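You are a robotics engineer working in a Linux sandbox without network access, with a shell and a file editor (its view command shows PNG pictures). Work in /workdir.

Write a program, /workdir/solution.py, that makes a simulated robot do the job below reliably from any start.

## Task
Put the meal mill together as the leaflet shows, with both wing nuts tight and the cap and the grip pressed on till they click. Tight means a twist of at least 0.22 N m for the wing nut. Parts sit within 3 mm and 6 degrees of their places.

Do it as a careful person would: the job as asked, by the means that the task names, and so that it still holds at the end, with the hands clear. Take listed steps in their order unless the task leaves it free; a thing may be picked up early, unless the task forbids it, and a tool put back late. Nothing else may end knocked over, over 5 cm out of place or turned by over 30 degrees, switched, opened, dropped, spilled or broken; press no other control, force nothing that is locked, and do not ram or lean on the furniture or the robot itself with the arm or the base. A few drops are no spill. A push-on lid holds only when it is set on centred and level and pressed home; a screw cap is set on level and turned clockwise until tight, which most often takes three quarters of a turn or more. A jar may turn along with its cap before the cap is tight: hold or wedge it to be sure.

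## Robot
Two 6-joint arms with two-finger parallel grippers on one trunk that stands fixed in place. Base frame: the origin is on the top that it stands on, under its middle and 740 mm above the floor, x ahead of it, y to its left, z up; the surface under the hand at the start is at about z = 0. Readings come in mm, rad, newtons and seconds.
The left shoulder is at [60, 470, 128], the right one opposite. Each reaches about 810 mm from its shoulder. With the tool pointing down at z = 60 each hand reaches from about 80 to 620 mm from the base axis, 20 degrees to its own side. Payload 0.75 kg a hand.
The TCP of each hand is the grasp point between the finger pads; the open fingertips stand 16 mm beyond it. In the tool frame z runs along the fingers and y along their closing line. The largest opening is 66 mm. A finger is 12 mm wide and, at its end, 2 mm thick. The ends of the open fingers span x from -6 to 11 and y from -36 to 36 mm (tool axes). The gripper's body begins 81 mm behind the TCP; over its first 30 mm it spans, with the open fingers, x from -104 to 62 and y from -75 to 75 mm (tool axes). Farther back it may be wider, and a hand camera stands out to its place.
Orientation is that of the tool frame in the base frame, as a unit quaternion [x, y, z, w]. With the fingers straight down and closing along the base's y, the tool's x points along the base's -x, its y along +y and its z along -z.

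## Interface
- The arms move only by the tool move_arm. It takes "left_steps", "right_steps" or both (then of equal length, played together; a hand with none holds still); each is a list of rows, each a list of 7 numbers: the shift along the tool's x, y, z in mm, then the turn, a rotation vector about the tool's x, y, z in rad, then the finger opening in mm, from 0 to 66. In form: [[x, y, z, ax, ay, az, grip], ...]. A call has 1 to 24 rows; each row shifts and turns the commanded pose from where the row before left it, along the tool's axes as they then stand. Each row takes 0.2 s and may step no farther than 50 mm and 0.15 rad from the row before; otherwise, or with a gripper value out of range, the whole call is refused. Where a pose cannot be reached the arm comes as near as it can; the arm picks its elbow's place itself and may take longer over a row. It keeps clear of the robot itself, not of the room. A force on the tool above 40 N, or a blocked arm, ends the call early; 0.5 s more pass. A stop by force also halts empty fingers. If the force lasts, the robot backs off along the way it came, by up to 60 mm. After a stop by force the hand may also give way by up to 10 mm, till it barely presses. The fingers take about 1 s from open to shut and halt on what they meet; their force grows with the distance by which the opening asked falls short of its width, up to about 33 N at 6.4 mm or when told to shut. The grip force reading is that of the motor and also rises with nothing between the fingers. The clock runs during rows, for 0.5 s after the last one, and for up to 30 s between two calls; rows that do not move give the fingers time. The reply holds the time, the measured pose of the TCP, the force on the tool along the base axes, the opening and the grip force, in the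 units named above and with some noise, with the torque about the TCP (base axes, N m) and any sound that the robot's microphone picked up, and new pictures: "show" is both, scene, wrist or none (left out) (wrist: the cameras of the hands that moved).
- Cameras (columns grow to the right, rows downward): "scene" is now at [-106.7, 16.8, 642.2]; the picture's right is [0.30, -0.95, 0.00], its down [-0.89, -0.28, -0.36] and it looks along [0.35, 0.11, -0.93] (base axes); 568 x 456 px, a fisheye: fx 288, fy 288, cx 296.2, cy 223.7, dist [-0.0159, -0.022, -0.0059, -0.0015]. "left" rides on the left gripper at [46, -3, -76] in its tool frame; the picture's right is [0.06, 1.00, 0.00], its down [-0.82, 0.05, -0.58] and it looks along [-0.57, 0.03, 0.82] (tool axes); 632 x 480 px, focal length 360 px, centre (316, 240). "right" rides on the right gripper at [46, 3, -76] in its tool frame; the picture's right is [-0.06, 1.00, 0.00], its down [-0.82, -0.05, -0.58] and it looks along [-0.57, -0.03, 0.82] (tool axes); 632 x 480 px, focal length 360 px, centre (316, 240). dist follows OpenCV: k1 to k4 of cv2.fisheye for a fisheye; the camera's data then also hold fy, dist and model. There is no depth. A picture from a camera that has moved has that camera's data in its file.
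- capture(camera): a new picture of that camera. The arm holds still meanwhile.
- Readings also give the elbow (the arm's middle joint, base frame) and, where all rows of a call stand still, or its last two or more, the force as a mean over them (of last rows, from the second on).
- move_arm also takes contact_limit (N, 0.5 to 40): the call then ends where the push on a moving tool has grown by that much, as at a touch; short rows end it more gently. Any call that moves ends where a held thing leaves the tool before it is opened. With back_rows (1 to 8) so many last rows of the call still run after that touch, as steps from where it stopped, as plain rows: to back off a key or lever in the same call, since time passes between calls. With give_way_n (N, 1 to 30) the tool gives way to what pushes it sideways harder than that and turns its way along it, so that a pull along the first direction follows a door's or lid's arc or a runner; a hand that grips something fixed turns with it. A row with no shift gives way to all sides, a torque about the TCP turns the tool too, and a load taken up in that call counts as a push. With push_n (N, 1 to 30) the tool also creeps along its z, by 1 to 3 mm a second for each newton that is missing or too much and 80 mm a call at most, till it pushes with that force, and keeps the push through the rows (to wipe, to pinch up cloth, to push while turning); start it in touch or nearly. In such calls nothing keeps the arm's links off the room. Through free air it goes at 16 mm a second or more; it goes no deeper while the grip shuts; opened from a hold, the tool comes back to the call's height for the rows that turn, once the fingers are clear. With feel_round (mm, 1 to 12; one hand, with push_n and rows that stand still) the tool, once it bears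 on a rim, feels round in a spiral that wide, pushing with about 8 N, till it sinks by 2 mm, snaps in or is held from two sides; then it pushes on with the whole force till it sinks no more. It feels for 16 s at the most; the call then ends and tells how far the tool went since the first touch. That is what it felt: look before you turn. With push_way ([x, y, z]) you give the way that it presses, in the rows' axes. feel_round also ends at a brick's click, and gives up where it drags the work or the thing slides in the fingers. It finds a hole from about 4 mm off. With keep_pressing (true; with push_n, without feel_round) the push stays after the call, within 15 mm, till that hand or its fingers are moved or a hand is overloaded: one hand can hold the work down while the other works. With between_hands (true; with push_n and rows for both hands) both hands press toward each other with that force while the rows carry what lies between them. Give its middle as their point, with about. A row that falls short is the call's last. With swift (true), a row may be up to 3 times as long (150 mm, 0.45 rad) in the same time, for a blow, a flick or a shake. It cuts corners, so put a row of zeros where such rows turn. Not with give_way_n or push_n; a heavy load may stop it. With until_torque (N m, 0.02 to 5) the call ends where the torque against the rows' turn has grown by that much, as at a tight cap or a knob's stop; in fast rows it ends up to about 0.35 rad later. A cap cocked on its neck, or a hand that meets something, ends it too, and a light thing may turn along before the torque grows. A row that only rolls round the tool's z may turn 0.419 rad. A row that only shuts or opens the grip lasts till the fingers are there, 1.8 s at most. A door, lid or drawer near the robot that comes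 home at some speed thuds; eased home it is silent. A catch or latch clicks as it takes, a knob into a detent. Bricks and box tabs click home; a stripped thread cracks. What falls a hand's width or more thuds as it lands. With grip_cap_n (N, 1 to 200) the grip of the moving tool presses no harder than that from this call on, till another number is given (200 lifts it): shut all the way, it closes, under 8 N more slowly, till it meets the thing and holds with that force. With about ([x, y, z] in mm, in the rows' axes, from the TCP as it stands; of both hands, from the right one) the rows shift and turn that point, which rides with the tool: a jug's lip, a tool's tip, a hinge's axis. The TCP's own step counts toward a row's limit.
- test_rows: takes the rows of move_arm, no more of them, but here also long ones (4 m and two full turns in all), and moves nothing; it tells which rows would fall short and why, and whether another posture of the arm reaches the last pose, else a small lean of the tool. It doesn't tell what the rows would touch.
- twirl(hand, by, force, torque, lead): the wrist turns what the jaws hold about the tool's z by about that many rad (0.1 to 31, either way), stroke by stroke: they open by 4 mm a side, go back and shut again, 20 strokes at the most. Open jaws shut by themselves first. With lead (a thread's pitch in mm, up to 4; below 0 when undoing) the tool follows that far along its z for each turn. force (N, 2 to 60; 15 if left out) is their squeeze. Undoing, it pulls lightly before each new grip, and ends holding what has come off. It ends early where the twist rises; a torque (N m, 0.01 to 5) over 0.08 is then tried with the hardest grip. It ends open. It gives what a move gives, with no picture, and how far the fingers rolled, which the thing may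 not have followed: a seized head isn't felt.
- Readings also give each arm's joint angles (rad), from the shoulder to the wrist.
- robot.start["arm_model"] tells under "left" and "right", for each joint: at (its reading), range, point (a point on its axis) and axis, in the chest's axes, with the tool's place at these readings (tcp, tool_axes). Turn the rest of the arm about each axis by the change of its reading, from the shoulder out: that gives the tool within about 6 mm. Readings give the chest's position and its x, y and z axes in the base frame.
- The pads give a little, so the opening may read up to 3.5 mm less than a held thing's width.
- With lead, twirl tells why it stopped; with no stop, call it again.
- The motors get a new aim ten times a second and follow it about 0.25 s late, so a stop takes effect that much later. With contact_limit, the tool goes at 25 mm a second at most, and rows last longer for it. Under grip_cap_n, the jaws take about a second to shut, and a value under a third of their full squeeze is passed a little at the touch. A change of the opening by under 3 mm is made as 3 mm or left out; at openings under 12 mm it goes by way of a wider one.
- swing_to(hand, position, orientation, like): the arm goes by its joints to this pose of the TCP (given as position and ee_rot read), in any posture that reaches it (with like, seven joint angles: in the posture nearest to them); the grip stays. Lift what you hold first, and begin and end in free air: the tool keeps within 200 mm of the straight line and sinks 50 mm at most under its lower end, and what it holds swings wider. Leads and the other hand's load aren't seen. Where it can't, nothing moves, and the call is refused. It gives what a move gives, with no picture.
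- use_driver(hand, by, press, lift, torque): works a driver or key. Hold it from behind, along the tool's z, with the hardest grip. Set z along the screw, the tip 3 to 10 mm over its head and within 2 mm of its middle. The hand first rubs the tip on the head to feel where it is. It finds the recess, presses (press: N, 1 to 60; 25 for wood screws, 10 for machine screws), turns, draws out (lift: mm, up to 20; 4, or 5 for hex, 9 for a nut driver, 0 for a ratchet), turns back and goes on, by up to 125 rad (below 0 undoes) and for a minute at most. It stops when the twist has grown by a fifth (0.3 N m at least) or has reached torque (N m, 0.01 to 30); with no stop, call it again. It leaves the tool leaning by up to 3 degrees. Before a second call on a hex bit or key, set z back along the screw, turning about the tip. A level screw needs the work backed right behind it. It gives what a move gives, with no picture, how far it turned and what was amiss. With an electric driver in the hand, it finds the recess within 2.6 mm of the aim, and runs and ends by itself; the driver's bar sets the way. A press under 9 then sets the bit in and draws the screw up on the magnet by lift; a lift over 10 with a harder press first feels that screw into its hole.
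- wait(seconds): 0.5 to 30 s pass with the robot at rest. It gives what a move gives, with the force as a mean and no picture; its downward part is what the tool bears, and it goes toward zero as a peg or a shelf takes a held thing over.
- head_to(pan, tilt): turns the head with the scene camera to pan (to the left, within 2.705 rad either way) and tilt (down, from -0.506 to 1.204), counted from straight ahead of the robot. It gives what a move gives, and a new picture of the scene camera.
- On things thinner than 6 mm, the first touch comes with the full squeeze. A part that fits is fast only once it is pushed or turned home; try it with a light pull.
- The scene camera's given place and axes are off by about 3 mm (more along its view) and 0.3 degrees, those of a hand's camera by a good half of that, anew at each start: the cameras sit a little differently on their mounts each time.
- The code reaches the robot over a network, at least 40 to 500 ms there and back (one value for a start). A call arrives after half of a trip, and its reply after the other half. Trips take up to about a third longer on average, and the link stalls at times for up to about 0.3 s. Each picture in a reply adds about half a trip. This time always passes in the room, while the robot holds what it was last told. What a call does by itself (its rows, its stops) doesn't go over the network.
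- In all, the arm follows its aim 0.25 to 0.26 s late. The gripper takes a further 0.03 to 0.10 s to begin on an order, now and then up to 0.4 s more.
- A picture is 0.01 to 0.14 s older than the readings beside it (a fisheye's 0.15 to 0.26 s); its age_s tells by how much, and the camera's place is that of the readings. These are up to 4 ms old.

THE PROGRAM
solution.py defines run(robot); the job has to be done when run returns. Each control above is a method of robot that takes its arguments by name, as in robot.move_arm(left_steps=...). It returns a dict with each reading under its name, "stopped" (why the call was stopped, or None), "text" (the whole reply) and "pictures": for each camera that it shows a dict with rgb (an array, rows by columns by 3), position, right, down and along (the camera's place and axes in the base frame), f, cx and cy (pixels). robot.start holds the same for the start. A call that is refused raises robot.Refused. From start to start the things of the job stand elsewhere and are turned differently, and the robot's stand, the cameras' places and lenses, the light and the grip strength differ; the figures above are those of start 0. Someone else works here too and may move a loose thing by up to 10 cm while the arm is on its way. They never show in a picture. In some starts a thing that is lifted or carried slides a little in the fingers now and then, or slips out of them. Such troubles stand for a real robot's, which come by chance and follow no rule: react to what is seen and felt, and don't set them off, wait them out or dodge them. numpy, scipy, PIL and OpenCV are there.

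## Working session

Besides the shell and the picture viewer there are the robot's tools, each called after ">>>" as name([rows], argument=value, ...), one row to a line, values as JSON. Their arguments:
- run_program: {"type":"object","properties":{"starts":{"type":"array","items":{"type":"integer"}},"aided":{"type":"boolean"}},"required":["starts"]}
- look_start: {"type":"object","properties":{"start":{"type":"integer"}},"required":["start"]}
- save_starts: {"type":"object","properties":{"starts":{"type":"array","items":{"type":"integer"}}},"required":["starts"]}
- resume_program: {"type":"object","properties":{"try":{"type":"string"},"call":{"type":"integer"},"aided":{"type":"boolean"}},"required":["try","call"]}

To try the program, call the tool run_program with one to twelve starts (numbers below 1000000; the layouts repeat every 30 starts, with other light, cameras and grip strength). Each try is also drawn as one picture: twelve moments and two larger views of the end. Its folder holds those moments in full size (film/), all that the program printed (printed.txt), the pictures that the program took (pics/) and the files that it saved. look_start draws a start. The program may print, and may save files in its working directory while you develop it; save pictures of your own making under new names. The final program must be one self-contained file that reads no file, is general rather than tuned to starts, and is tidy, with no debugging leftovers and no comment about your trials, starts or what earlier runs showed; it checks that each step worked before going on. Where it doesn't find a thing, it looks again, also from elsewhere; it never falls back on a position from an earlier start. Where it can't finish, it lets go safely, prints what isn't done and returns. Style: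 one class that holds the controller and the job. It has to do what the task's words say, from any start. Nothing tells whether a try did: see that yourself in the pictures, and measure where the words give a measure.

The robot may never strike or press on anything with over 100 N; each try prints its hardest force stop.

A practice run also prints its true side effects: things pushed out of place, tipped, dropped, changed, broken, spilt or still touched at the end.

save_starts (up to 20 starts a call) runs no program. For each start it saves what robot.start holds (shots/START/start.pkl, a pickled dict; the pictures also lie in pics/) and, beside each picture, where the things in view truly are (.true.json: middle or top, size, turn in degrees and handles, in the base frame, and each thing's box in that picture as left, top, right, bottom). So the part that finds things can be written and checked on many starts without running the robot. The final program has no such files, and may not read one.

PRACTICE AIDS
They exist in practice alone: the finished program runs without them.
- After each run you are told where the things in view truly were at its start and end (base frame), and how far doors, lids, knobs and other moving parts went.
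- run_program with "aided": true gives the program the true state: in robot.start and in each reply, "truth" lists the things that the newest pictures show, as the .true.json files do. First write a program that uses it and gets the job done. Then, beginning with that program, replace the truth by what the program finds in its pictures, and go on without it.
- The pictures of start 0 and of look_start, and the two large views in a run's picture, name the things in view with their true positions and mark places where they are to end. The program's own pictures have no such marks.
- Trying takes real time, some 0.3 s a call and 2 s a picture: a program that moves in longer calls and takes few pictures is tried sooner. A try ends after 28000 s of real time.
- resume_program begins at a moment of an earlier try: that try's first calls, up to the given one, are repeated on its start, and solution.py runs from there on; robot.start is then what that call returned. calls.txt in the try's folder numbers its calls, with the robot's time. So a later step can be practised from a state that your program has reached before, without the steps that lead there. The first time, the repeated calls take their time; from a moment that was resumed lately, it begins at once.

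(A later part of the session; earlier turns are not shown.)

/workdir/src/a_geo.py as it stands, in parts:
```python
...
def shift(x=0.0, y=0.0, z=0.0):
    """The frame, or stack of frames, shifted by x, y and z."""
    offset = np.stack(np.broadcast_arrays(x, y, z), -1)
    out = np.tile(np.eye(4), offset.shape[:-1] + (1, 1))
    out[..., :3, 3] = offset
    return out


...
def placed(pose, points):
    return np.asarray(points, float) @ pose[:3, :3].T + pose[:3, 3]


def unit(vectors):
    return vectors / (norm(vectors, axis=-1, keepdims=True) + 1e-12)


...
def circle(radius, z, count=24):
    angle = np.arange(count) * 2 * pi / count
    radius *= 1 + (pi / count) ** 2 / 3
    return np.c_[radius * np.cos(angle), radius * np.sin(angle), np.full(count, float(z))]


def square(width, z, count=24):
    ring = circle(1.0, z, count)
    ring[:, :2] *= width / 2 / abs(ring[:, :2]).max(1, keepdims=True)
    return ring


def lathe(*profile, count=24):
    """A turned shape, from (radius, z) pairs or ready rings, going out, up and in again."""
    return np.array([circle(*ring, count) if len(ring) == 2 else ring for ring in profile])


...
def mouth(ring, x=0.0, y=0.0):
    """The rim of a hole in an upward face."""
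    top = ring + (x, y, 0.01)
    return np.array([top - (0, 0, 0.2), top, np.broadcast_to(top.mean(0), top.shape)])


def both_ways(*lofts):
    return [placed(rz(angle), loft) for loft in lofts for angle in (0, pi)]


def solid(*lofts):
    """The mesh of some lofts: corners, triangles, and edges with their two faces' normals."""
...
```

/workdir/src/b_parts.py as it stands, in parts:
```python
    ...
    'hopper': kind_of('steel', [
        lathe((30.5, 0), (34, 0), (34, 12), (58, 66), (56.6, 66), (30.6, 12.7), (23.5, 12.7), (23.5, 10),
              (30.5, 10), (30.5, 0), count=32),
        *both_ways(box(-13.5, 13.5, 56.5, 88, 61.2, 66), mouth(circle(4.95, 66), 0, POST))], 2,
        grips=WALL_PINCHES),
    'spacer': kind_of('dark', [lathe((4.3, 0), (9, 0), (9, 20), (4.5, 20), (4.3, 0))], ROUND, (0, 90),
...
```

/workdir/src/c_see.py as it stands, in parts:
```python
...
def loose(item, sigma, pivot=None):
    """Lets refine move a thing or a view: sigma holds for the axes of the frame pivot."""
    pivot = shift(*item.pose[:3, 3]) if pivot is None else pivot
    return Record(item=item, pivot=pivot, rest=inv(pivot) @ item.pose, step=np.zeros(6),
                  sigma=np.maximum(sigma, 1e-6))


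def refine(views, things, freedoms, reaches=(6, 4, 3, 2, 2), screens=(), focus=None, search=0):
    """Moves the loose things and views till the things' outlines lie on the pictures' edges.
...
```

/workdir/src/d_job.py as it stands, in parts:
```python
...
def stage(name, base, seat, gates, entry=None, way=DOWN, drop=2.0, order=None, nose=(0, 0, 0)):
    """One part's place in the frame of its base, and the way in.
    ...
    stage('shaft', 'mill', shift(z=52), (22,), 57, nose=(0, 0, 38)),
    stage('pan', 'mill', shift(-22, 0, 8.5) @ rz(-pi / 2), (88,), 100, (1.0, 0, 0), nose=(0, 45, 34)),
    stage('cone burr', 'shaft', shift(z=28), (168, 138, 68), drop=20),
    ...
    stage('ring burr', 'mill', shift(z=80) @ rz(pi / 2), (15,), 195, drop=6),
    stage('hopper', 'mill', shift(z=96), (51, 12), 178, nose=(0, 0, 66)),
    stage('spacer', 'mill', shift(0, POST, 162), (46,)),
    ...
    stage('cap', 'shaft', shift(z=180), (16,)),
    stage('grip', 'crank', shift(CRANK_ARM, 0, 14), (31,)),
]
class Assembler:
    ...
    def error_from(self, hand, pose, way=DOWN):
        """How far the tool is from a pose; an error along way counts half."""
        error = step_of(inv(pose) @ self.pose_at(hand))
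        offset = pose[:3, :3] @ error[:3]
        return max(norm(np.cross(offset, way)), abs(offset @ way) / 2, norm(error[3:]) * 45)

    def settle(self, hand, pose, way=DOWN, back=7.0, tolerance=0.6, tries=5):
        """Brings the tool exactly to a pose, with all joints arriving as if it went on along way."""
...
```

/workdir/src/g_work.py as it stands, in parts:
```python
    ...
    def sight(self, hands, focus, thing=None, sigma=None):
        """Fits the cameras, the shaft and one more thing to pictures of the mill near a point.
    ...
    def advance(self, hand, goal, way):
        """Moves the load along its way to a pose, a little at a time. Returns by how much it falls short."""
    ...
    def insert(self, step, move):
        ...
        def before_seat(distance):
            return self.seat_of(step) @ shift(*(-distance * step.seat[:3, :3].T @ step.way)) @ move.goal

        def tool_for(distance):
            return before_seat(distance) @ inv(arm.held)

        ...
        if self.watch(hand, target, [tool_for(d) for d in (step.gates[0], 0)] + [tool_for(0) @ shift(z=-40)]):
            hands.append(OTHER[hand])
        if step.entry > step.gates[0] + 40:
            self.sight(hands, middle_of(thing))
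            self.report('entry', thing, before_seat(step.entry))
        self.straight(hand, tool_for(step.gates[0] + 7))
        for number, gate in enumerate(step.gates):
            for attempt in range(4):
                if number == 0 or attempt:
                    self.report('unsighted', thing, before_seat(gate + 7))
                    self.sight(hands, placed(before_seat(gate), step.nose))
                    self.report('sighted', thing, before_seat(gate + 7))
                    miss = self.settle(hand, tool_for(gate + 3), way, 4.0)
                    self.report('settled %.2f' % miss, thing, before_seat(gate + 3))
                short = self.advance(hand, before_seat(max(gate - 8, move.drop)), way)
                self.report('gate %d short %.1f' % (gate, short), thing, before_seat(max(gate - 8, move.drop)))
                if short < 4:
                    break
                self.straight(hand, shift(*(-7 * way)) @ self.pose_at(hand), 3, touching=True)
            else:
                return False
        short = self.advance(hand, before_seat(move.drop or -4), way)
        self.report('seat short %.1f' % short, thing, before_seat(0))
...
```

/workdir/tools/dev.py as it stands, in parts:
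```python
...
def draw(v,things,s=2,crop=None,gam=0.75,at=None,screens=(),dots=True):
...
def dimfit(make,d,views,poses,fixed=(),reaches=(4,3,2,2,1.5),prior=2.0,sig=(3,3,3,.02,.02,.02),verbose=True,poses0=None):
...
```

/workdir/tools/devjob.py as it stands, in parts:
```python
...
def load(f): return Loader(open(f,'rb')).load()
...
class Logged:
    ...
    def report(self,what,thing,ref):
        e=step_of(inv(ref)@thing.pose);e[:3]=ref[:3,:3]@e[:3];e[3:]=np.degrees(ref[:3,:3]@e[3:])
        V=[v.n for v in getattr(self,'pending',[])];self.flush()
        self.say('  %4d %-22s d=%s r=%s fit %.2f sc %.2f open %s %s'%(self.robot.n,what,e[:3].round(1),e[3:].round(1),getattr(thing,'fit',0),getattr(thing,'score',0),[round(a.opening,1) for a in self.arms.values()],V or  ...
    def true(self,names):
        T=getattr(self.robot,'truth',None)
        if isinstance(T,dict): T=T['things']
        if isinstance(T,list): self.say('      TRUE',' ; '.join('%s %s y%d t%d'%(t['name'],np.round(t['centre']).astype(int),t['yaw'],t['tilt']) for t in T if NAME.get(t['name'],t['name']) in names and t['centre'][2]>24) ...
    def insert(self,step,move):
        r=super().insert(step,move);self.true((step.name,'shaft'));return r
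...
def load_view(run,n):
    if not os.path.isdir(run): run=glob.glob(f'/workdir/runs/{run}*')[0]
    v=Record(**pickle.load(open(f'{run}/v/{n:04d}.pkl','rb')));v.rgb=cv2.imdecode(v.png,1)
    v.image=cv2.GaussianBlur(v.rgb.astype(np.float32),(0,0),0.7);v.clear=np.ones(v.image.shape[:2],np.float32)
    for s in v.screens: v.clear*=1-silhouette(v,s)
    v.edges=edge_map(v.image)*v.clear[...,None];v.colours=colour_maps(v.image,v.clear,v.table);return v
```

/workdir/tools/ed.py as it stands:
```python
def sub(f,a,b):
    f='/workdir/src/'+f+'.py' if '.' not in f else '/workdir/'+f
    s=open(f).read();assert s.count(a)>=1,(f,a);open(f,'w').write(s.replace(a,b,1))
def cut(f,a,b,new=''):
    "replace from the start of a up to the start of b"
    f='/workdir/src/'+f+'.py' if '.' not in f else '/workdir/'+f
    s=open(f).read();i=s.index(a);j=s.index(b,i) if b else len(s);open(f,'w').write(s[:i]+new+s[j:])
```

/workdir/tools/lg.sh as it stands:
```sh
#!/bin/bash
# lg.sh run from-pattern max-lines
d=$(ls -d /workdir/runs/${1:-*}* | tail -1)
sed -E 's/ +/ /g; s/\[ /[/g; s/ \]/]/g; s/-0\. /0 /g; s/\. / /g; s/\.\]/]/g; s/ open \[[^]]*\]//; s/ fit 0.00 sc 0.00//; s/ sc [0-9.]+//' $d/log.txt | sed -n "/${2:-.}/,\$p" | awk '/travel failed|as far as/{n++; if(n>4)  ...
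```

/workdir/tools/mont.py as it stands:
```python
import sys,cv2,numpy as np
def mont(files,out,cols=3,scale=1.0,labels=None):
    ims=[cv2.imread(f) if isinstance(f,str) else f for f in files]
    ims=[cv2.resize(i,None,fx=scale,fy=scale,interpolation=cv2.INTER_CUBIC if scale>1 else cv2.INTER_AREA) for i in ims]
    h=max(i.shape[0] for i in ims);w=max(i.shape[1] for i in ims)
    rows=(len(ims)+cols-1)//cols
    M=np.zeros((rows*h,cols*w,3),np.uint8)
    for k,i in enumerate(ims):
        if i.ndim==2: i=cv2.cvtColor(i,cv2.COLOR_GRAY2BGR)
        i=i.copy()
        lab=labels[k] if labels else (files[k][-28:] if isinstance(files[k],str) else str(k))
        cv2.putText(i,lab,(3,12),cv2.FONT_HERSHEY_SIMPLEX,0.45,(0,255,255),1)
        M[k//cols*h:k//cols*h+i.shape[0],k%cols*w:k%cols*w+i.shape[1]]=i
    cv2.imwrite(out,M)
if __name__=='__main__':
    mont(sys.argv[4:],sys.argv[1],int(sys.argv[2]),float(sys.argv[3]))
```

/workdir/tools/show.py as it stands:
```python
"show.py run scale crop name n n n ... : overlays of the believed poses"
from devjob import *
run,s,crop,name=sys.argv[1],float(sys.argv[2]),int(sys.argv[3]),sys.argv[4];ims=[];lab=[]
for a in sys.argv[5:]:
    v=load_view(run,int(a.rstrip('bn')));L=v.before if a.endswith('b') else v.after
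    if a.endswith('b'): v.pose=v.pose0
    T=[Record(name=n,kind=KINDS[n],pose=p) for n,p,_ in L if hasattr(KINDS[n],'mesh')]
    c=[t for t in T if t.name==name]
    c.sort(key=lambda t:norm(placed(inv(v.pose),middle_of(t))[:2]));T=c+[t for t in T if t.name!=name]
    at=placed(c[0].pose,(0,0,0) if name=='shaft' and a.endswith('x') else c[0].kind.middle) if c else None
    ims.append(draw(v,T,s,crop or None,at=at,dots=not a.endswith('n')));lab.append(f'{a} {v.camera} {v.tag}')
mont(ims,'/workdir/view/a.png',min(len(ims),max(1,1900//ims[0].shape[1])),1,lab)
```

```bash
cd /workdir && tools/lg.sh 020 "STAGE 5" 60; python tools/show.py 020 1.5 0 hopper 325 326; cat tools/dev.py | head -60; ls start0 start0/pics shots/0 shots/0/pics
```

```text
STAGE 5 hopper
 308 inspect hopper d=[0.7 2.2 -1.9] r=[0.1 0 0.6] fit 0.41 [308]
 plan hopper left pitch 0 final True moves 1 drop 0 to [0 0 0] 0.0s
 312 pre-grasp d=[0.4 0.4 -0.3] r=[0.1 0 -0.1] fit 0.41 [312]
 314 grasp d=[-0.4 0.3 -1.2] r=[0.1 0 0.1] 
 317 in hand d=[-0.9 0.8 -0.6] r=[2.3 0.2 -0.7] fit 0.34 [317]
 323 entry d=[3.7 0.6 -1.2] r=[0.1 0.9 0.1] fit 0.41 [322, 323]
 324 unsighted d=[0.9 -1.8 -2.1] r=[0.3 0.4 -0] fit 0.41 
 326 sighted d=[-0.2 -3 -1.4] r=[0.1 0.2 0] fit 0.39 [325, 326]
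 331 settled 0.41 d=[0.3 0.3 0.8] r=[0 -0.1 -0.1] fit 0.39 
 332 gate 51 short 6.9 d=[2 -1.3 6.9] r=[-0.5 -0.8 -0] fit 0.39 
 333 unsighted d=[0.7 -0.4 -2.8] r=[-0.1 -0.7 0.1] fit 0.39 
 335 sighted d=[2.7 -0.1 -1.8] r=[1.3 -1.7 2] fit 0.49 [334, 335]
 340 settled 1.38 d=[1.2 0.5 -1.5] r=[0.1 -0.1 -0.2] fit 0.49 
 341 gate 51 short 9.0 d=[3.4 -2.2 9] r=[-0.7 -0.7 -0.1] fit 0.49 
 342 unsighted d=[2.6 -2.2 0.6] r=[-0.6 -0.6 -0.2] fit 0.49 
 344 sighted d=[5.2 -2 0.8] r=[0.8 -1.5 1.4] fit 0.52 [343, 344]
 346 settled 0.53 d=[0.3 0 1.1] r=[-0.1 0 0.2] fit 0.52 
 347 gate 51 short 8.5 d=[2.5 -2.6 8.5] r=[-0.4 -0.8 -0.1] fit 0.52 
 348 unsighted d=[3.1 -2.4 1.1] r=[-0.2 -0.9 -0.1] fit 0.52 
 350 sighted d=[4.8 -2.6 1.5] r=[0.8 -1.9 0.8] fit 0.51 [349, 350]
 354 settled 0.37 d=[0.2 -0.3 0.5] r=[0 0.1 -0.1] fit 0.51 
 355 gate 51 short 8.6 d=[2.6 -3 8.6] r=[-1 -0.8 -0.1] fit 0.51 
 TRUE mill shaft [340 -30 150] y-88 t0 ; hopper [345 -32 187] y-90 t3
FAILED
CHECKPOINT end call 356 real 671 (robot 637) clock 757
"""dev helpers: load the pieces in src/ as one namespace, draw overlays, fit dimensions"""
import sys,glob,pickle,os,time,json,linecache
sys.path[:0]=['/workdir','/workdir/tools']
SOURCE=''.join(open(_f).read() for _f in sorted(glob.glob('/workdir/src/[a-z]_*.py')))
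linecache.cache['full.py']=(len(SOURCE),None,SOURCE.splitlines(True),'full.py')
exec(compile(SOURCE,'full.py','exec'))
from mont import mont
np.set_printoptions(precision=2,suppress=True,linewidth=200)
def cam_pose(p):
    T=shift(*p['position']);T[:3,:3]=Rotation.from_matrix(np.array([p['right'],p['down'],p['along']]).T).as_matrix();return T
def read_pose(r,h):
    T=shift(*r[h+'_position']);T[:3,:3]=Rotation.from_quat(r[h+'_ee_rot']).as_matrix();return T
def raw_view(p,pose=None,screens=()):
    image=cv2.GaussianBlur(p['rgb'].astype(np.float32),(0,0),0.7)
    return Record(image=image,rgb=p['rgb'],focal=p['f'],centre=np.array([p['cx'],p['cy']])-0.5,dist=p.get('dist'),pose=cam_pose(p) if pose is None else pose,screens=list(screens),edges=edge_map(image),clear=np.ones(image.shape[:2],np.float32))
def draw(v,things,s=2,crop=None,gam=0.75,at=None,screens=(),dots=True):
    src=getattr(v,'rgb',None);src=v.image if src is None else src
    im=cv2.resize((255*(src[:,:,::-1]/255)**gam).astype(np.uint8),None,fx=s,fy=s,interpolation=cv2.INTER_CUBIC);allu=[]
    F=[(t,facing(t.kind.mesh,inv(v.pose)@t.pose)) for t in (*things,*screens)]
    for k,t in enumerate(things):
        u=outline(v,t.kind.mesh,t.pose,[*v.screens,*(f for a,f in F if a is not t)],spacing=7/s).pixels;allu.append(u)
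        if dots:
            for x,y in (u+0.5)*s-0.5: cv2.circle(im,(int(x*16),int(y*16)),9,[(0,255,0),(255,0,255),(255,255,0)][k%3],-1,cv2.LINE_AA,4)
    if crop:
        cw,ch=(crop,crop) if np.isscalar(crop) else crop
        u=pixels_of(v,np.array([at])) if at is not None else allu[0] if allu and len(allu[0]) else np.array([[316,240]])
        c=((u.min(0)+u.max(0))/2*s).astype(int);x0=int(np.clip(c[0]-cw//2,0,max(0,im.shape[1]-cw)));y0=int(np.clip(c[1]-ch//2,0,max(0,im.shape[0]-ch)));im=im[y0:y0+ch,x0:x0+cw]
    return np.ascontiguousarray(im if v.dist is not None else im[::-1,::-1])
def dimfit(make,d,views,poses,fixed=(),reaches=(4,3,2,2,1.5),prior=2.0,sig=(3,3,3,.02,.02,.02),verbose=True,poses0=None):
    "each view has its own world pose of the thing, with a prior sig in the thing's axes"
    d=dict(d);d0=dict(d);names=[k for k in d if k not in fixed];nd=len(names);P0=list(poses0 or poses);poses=list(poses);W=np.array(sig,float)**-2
    for reach in reaches:
        m=make(Record(**d));dV=[(make(Record(**{**d,k:d[k]+0.01})).corners-m.corners)/0.01 for k in names];obs=[]
        for v,T in zip(views,poses):
            o=outline(v,m,T,v.screens,2);obs.append((o,*find_edges(v,o,reach)) if len(o.points) else None)
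        x=np.zeros(nd)
        for it in range(4):
            N=nd+6*len(views);H=np.zeros((N,N));g=np.zeros(N)
            H[:nd,:nd]+=np.eye(nd)/prior**2;g[:nd]+=(x+[d[k]-d0[k] for k in names])/prior**2;rs=[]
            for i,(v,ob) in enumerate(zip(views,obs)):
                T=poses[i];k=np.arange(nd+6*i,nd+6*i+6);H[k,k]+=W;g[k]+=W*step_of(inv(P0[i])@T)
                if ob is None: continue
                o,goal,w=ob;E=m.edges[o.edge];dp=[a[E[:,0]]*(1-o.share[:,None])+a[E[:,1]]*o.share[:,None] for a in dV]
                p=o.points+sum(a*b for a,b in zip(dp,x))
                f=lambda T,p:((pixels_of(v,placed(T,p))-goal)*o.normals).sum(1)
                r=f(T,p)
                J=np.stack([(f(T,p+0.01*a)-r)/0.01 for a in dp]+[(f(T@nudge(e),p)-r)/e.sum() for e in np.diag([.01]*3+[1e-4]*3)],1)
                c=max(0.5,reach*0.25);ww=w/(1+(r/c)**2)**2/c**2/4
                ix=np.r_[:nd,k];H[np.ix_(ix,ix)]+=J.T@(J*ww[:,None]);g[ix]+=J.T@(ww*r);rs.append((w*(abs(r)<0.9)).mean())
            s=-np.linalg.solve(H,g);x+=s[:nd]
            poses=[T@nudge(s[nd+6*i:nd+6*i+6]) for i,T in enumerate(poses)]
        for k,a in zip(names,x): d[k]+=a
    sd=np.sqrt(np.diag(inv(H)))[:nd]
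    if verbose: print(' '.join('%s=%.2f(%.2f)'%(k,d[k],s) for k,s in zip(names,sd)));print('fit',np.round(rs,2))
    return d,poses
shots/0:
pics
start.pkl

shots/0/pics:
000_left.json
000_left.png
000_left.true.json
000_right.json
000_right.png
000_right.true.json
000_scene.json
000_scene.png
000_scene.true.json

start0:
pics

start0/pics:
000_left.json
000_left.png
000_right.json
000_right.png
000_scene.json
000_scene.png
```

View /workdir/view/a.png

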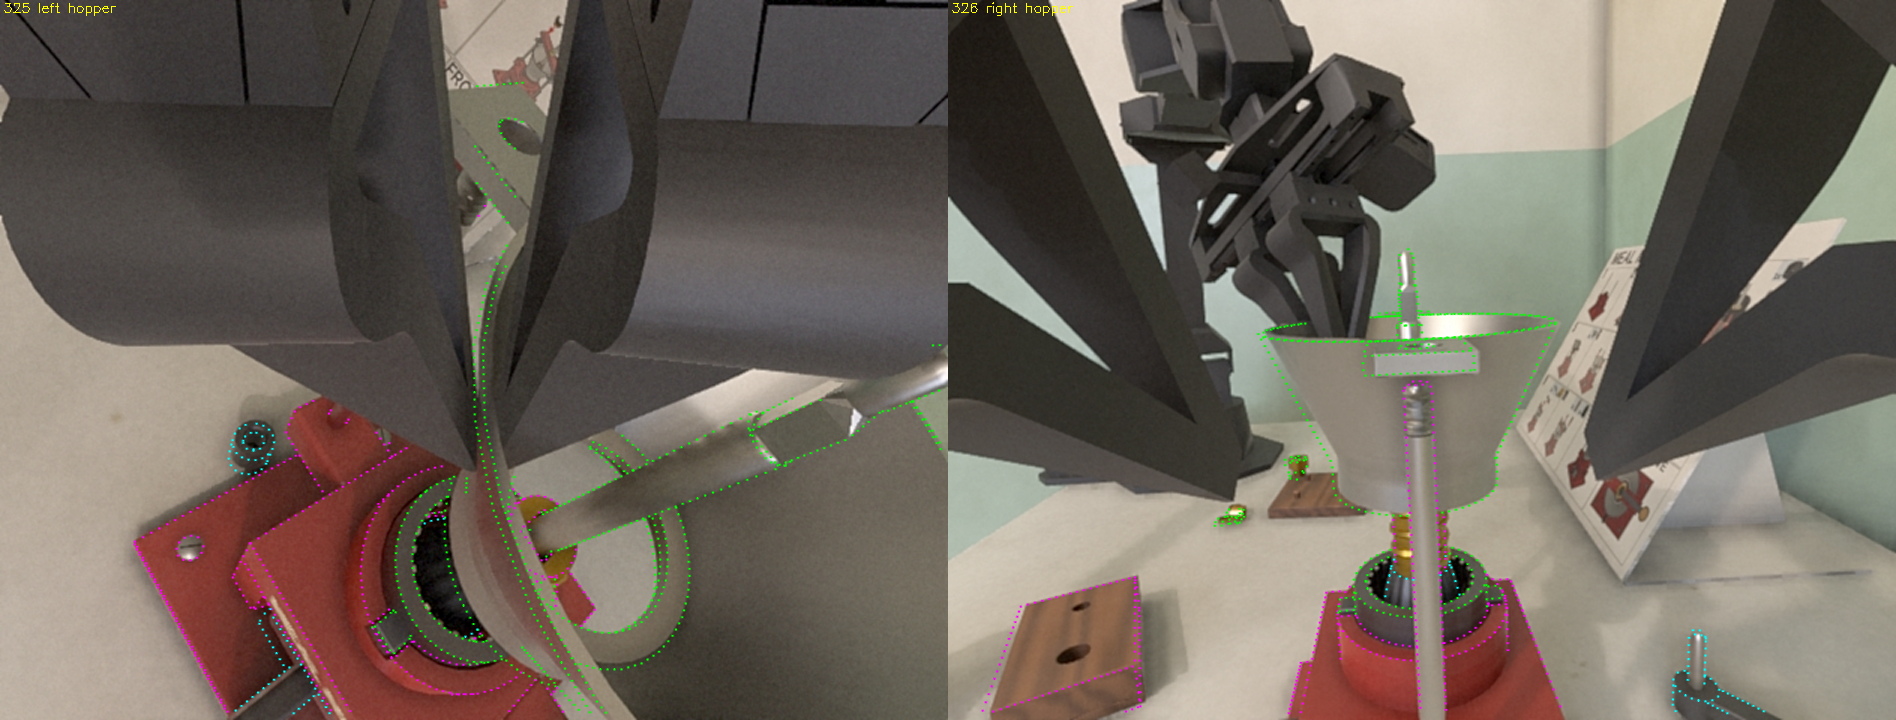

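```bash
cd /workdir && python tools/show.py 020 3.5 900 hopper 350n 350; ls runs/020_start0 runs/020_start0/film
```

```text
runs/020_start0:
calls.pkl
calls.txt
ck_0.pkl
ck_1.pkl
ck_2.pkl
ck_3.pkl
ck_4.pkl
ck_5.pkl
ck_end.pkl
film
film.png
log.txt
pics
printed.txt
solution.py
v

runs/020_start0/film:
00_0s.png
01_15s.png
02_53s.png
03_86s.png
04_125s.png
05_162s.png
06_240s.png
07_305s.png
08_429s.png
09_533s.png
10_698s.png
11_757s.png
```

View /workdir/view/a.png

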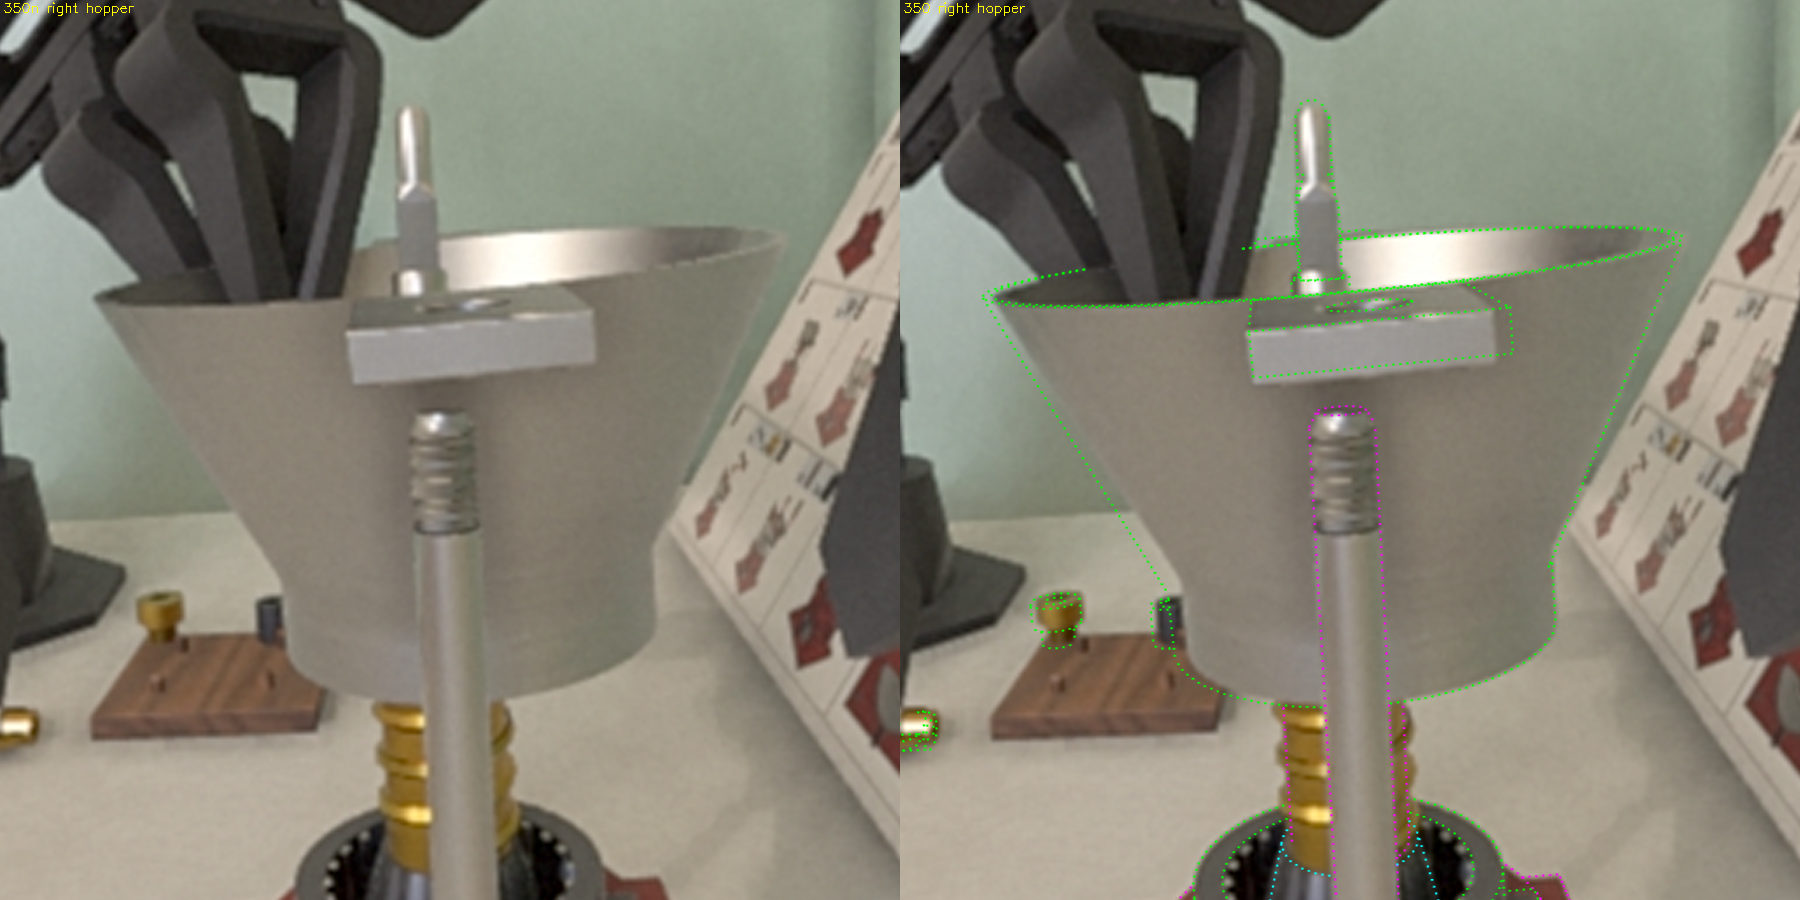

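```bash
cd /workdir && cat tools/df.py; python - <<'E'
import json
for c in ('scene','left','right'):
    for t in json.load(open(f'/workdir/shots/0/pics/000_{c}.true.json'))['things']:
        print(c,t['name'],t['centre'],t.get('size'),t['yaw'],t['tilt'],{k:v for k,v in t.items() if k not in('name','centre','size','yaw','tilt','box')})
    break
E
```

```text
"dimension fits on logged close views"
from devjob import *
def sq(w,z): return square(w,z)
M={'worm':(lambda d:solid(lathe(sq(d.s,0),(d.r,0),(d.r,d.h),sq(d.s,d.h),sq(d.s,0))),dict(r=10.6,h=32,s=10.5),('h',)),
'cone burr':(lambda d:solid(lathe(sq(d.s,0),(d.r,0),(d.t,d.h),sq(d.s,d.h),sq(d.s,0))),dict(r=20.8,t=12.7,h=34,s=11),('h',)),
'shaft':(lambda d:solid(lathe((0,0),(3,0),(d.f,2),(d.f,d.a),(8,d.a),(8,d.b),sq(d.s,d.b),sq(d.s,d.c),(d.r,d.e),(d.r,d.g),sq(d.u,d.g),sq(d.u,d.i),(d.p,d.j),(d.p,d.k),(d.q,196),(0,196))),dict(f=4.2,a=22,b=28,s=10,c=91,r=5,e=97,g=166,u=7,i=179,p=3,j=183,k=193,q=1.5),()),
'ring burr':(lambda d:solid(lathe((d.i,0),(d.r,0),(d.r,d.h),(d.t,d.h),(d.i,0),count=32),*both_ways(box(-d.w,d.w,28,d.l,d.a,d.b))),dict(i=23.5,t=23.5,r=29,h=28,w=4.8,l=36,a=8.4,b=17.7),('r',)),
}
def go(name,specs,sig=(2,2,2,.02,.02,.03),s=3,crop=380):
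    make,d,fx=M[name];V=[];P=[]
    for run,ns in specs:
        for n in ns:
            v=load_view(run,n);c=[p for k,p,_ in v.after if k==name];c.sort(key=lambda p:norm(unit(placed(inv(v.pose),placed(p,KINDS[name].middle)))[:2]))
            t=Record(kind=Record(mesh=make(Record(**d))),pose=c[0]);off,_=best_shift(v,t.kind.mesh,t.pose,12);m=placed(t.pose,KINDS[name].middle)
            t.pose=shift(*(v.pose[:3,:2]@off/scale_at(v,m)))@t.pose
            refine([v],[t],[loose(t,(8,8,8,.05,.05,.1),shift(*m))],(8,6,4,3,2));V.append(v);P.append(t.pose)
    for k in range(2): d,P=dimfit(make,d,V,P,fixed=fx,sig=sig,verbose=k)
    return [draw(v,[Record(kind=Record(mesh=make(Record(**d))),pose=p)],s,crop) for v,p in zip(V,P)]
if __name__=='__main__':
    a=go('worm',[('018',[205,208,213,219,226])],s=2.3,crop=370)
    b=go('cone burr',[('018',[143,148,180,187,188])],s=2.3,crop=370)
    c=go('shaft',[('018',[79,84,89,95,101,188,220]),('014',[74,80,87,91]),('016',[110]),('019',range(81,260,6) if 0 else [])],s=1.5,crop=370)
    mont(a+b+c[:5],'view/a.png',5)
scene meal pan [182.0, -166.0, 17.0] [58.0, 120.0, 34.0] -11.0 0 {'foot_top_z': [0.0, 34.0]}
scene mill shaft [110.0, 101.0, 104.0] [16.0, 16.0, 196.0] -65.0 0 {'foot_top_z': [6.0, 202.0]}
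scene cone burr [290.0, -228.0, 17.0] [41.0, 41.0, 34.0] 63.0 0 {'foot_top_z': [0.0, 34.0]}
scene ring burr [52.0, -144.0, 14.0] [58.0, 72.0, 28.0] -121.0 0 {'foot_top_z': [0.0, 28.0]}
scene feed worm [246.0, -434.0, 16.0] [23.0, 23.0, 32.0] 166.0 0 {'foot_top_z': [0.0, 32.0]}
scene hopper [395.0, 190.0, 33.0] [176.0, 116.0, 66.0] -90.0 0 {'foot_top_z': [0.0, 66.0]}
scene spacer [325.0, 68.0, 10.0] [18.0, 18.0, 20.0] 69.0 0 {'foot_top_z': [0.0, 20.0]}
scene spacer [267.0, 361.0, 22.0] [18.0, 18.0, 20.0] 140.0 0 {'foot_top_z': [12.0, 32.0]}
scene bridge [547.0, -212.0, 17.0] [180.0, 28.0, 10.0] -71.0 0 {'foot_top_z': [12.0, 22.0]}
scene bush [209.0, 371.0, 23.0] [24.0, 24.0, 22.0] -16.0 0 {'foot_top_z': [12.0, 34.0]}
scene setting ring [350.0, -308.0, 7.0] [32.0, 32.0, 14.0] -178.0 0 {'foot_top_z': [0.0, 14.0]}
scene crank [522.0, -38.0, 23.0] [133.0, 24.0, 45.0] 129.0 0 {'foot_top_z': [0.0, 45.0]}
scene wing nut [158.0, 282.0, 8.0] [38.0, 16.0, 21.0] -94.0 90 {'foot_top_z': [0.0, 16.0]}
scene wing nut [356.0, 435.0, 8.0] [38.0, 16.0, 21.0] 10.0 90 {'foot_top_z': [0.0, 16.0]}
scene crank grip [335.0, 342.0, 15.0] [31.0, 31.0, 60.0] -82.0 87 {'foot_top_z': [-2.0, 32.0]}
scene shaft cap [152.0, -295.0, 10.0] [20.0, 20.0, 20.0] 66.0 0 {'foot_top_z': [0.0, 20.0]}
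```

```bash
cd /workdir && python tools/show.py 020 1.0 0 hopper 308 312 317 322 323 334
```

```text
(no output)
```

View /workdir/view/a.png

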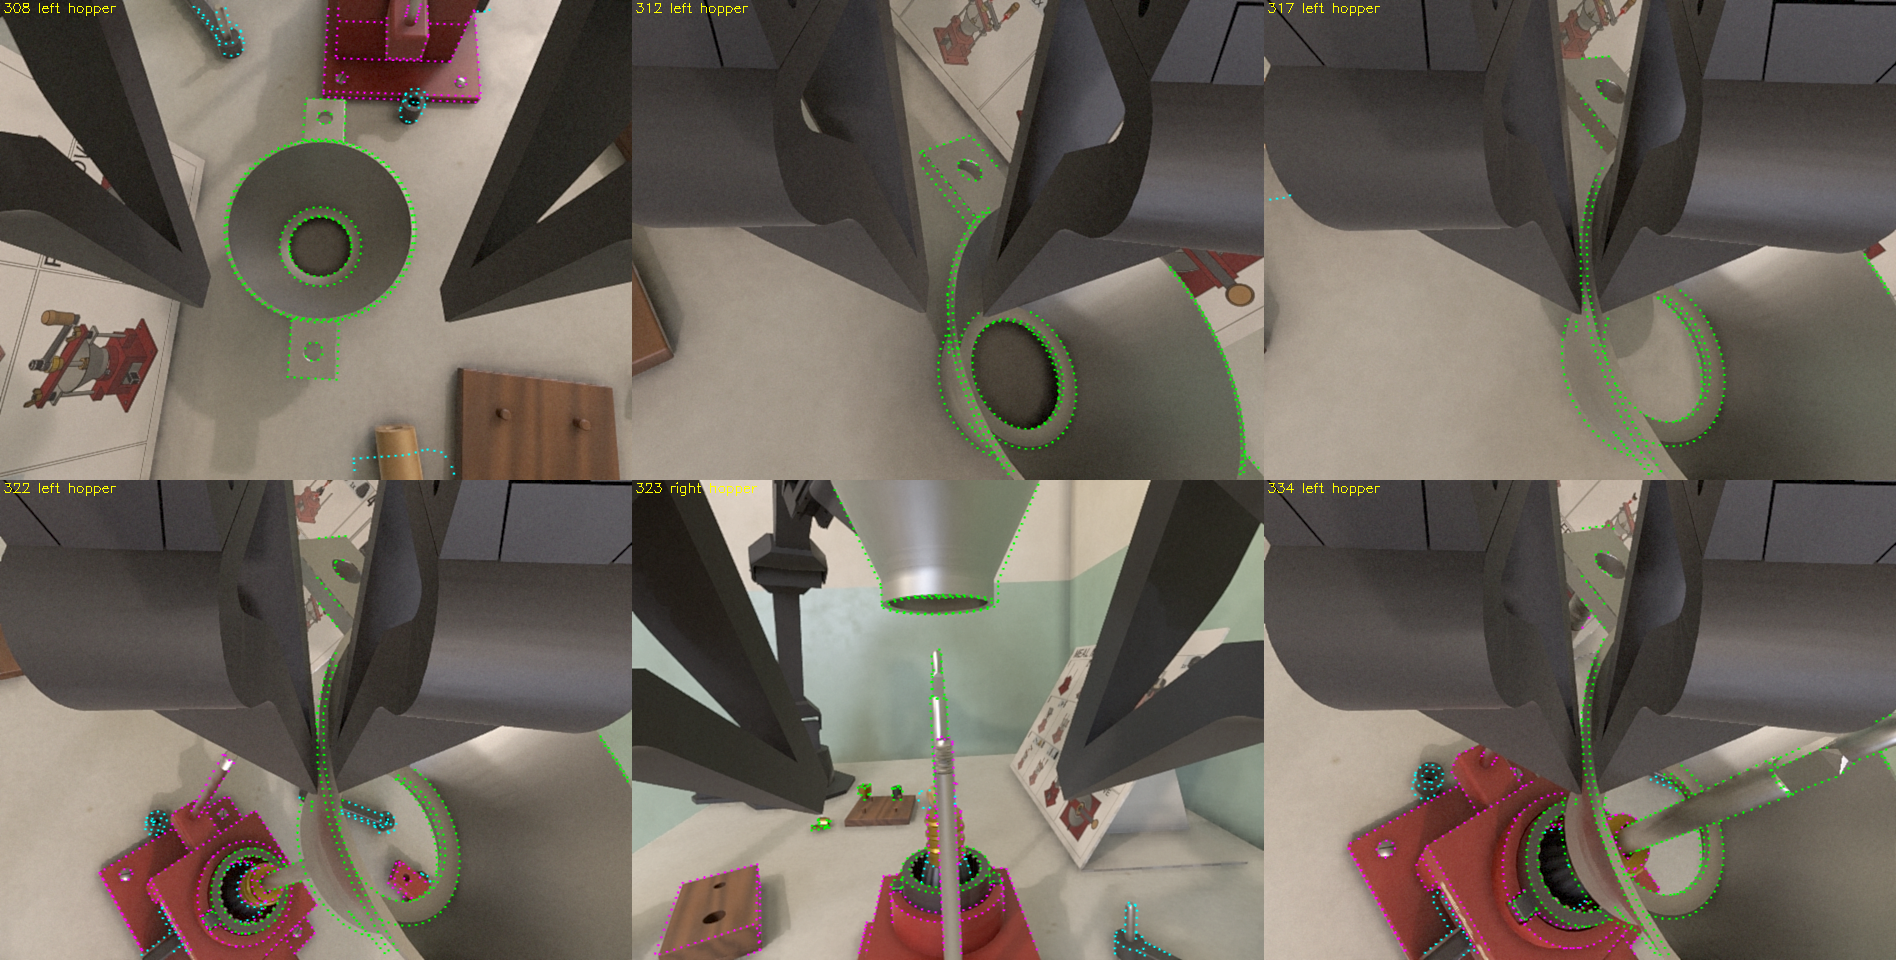

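```bash
cd /workdir && cat > tools/df.py <<'E'
"dimension fits on logged close views"
from devjob import *
def sq(w,z): return square(w,z)
M={'hopper':(lambda d:solid(lathe((d.i,0),(d.r,0),(d.r,d.a),(d.R,66),(d.I,66),(d.j,d.b),(d.t,d.b),(d.t,d.c),(d.i,d.c),(d.i,0),count=32),*both_ways(box(-d.w,d.w,56.5,d.l,d.e,d.f),mouth(circle(d.h,d.f),0,POST))),dict(i=30.5,r=33,a=12,R=58,I=56.6,j=30.6,b=12.7,t=23.5,c=10,w=13,l=88,e=60,f=66,h=4.95),('l',)),
}
def go(name,specs,sig=(2,2,2,.02,.02,.03),s=3,crop=380,model=None,sg=(3,3,3,.03,.03,.05)):
    make,d,fx=model or M[name];V=[];P=[]
    for run,ns in specs:
        for n in ns:
            v=load_view(run,n);c=[p for k,p,_ in v.after if k==name];c.sort(key=lambda p:norm(unit(placed(inv(v.pose),placed(p,KINDS[name].middle)))[:2]))
            t=Record(kind=Record(mesh=make(Record(**d)),colour=None),pose=c[0]);m=placed(t.pose,KINDS[name].middle)
            refine([v],[t],[loose(t,sg,shift(*m))],(8,6,4,3,2));V.append(v);P.append(t.pose)
    for k in range(2): d,P=dimfit(make,d,V,P,fixed=fx,sig=sig,verbose=k)
    return [draw(v,[Record(kind=Record(mesh=make(Record(**d))),pose=p)],s,crop) for v,p in zip(V,P)]
if __name__=='__main__':
    a=go('hopper',[('020',[308,312,323,326,335,344,350,317,325,334])],s=2,crop=600)
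    mont(a[:6],'view/a.png',3)
E
python tools/df.py
```

```text
i=31.01(0.08) r=33.11(0.05) a=14.76(0.12) R=58.09(0.07) I=58.05(0.07) j=31.00(0.06) b=11.94(0.07) t=23.90(0.04) c=9.07(0.08) w=12.81(0.04) e=60.17(0.05) f=65.89(0.04) h=5.20(0.08)
fit [0.74 0.62 0.84 0.73 0.72 0.7  0.68 0.52 0.71 0.64]
```

View /workdir/view/a.png

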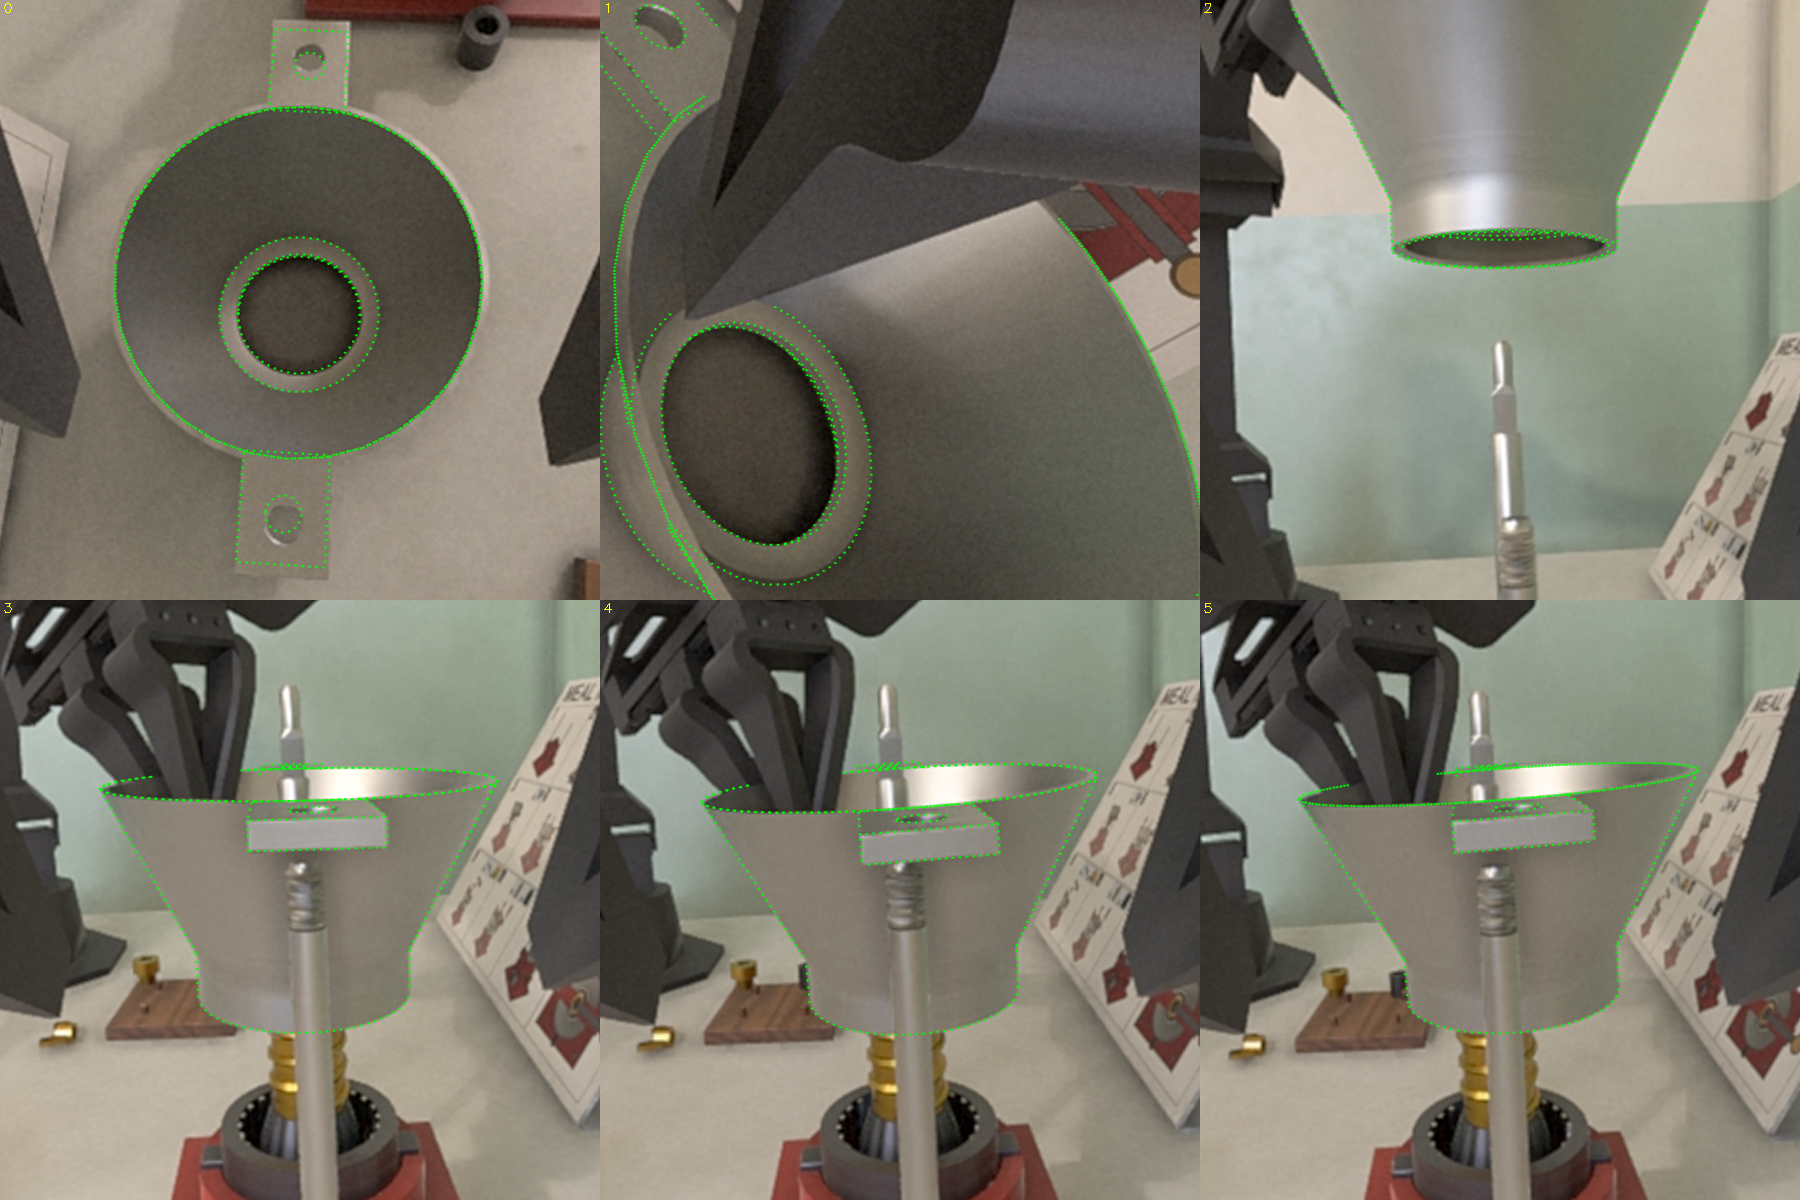

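```bash
cd /workdir && sed -i "s/dict(i=30.5,r=33,a=12,R=58,I=56.6,j=30.6,b=12.7,t=23.5,c=10,w=13,l=88,e=60,f=66,h=4.95),('l',)/dict(i=30.5,r=33,a=14,R=58,I=55.8,j=30.3,b=12,t=23.3,c=9,w=13,l=88,e=60,f=66,h=5),('l','R','I','f')/" tools/df.py && python tools/df.py && python - <<'E'
import cv2
im=cv2.imread('/workdir/view/a.png');cv2.imwrite('/workdir/view/a.png',im[:600])
E
```

```text
i=30.98(0.08) r=33.00(0.05) a=14.53(0.13) j=30.02(0.04) b=12.95(0.07) t=23.26(0.05) c=9.85(0.10) w=12.76(0.04) e=60.31(0.04) h=5.04(0.07)
fit [0.77 0.66 0.84 0.74 0.74 0.73 0.72 0.54 0.46 0.69]
```

View /workdir/view/a.png

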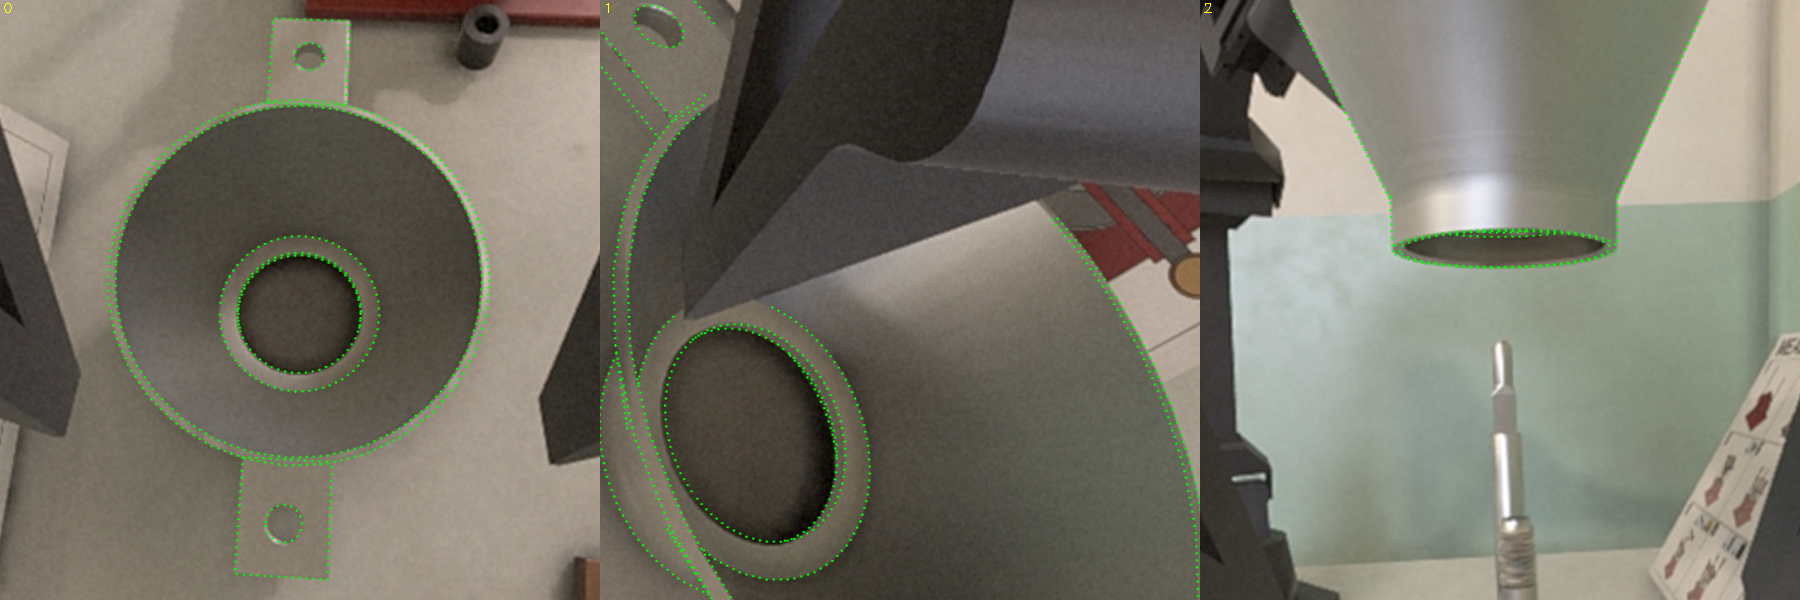

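```bash
cd /workdir && python - <<'E'
import sys;sys.path.insert(0,'tools')
from ed import *
cut('b_parts',"        lathe((30.5, 0), (34, 0)","        grips=WALL_PINCHES","""        lathe((31, 0), (33, 0), (33, 14.5), (58, 66), (55.8, 66), (30, 13), (23.3, 13), (23.3, 10), (31, 10),
              (31, 0), count=32),
        *both_ways(box(-12.8, 12.8, 56.5, 88, 60.2, 66), mouth(circle(5.05, 66), 0, POST))], 2,
""")
cut('d_job',"    stage('hopper'","    stage('grip'","""    stage('hopper', 'mill', shift(z=98), (50, 10), 176, nose=(0, 0, 66)),
    stage('spacer', 'mill', shift(0, POST, 164), (44,)),
    stage('spacer', 'mill', shift(0, -POST, 164), (44,)),
    stage('bridge', 'mill', shift(z=184), (64, 24)),
    stage('bush', 'shaft', shift(z=132), (64, 34, 10)),
    stage('wing nut', 'mill', shift(0, POST, 194), (14,), order=ROUND),
    stage('wing nut', 'mill', shift(0, -POST, 194), (14,), order=ROUND),
    stage('setting ring', 'shaft', shift(z=154), (42, 12)),
    stage('crank', 'shaft', shift(z=168), (28, 15)),
    stage('cap', 'shaft', shift(z=182), (14,)),
""")
sub('d_job',"shift(-22, 0, 8.5)","shift(-19.5, 0, 8.5)")
cut('g_work',"                if number == 0 or attempt:","                short = self.advance(hand, before_seat(max(gate - 8","""                for look in range(3 * (number == 0 or attempt > 0)):
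                    self.sight(hands, placed(before_seat(gate), step.nose))
                    self.report('sighted', thing, before_seat(gate + 3))
                    if look and self.error_from(hand, tool_for(gate + 3), way) < 0.9:
                        break
                    miss = self.settle(hand, tool_for(gate + 3), way, 4.0)
                    self.report('settled %.2f' % miss, thing, before_seat(gate + 3))
""")
E
echo '{"restore":"020","first":5,"last":11}' > cfg.json
```

```text
(no output)
```

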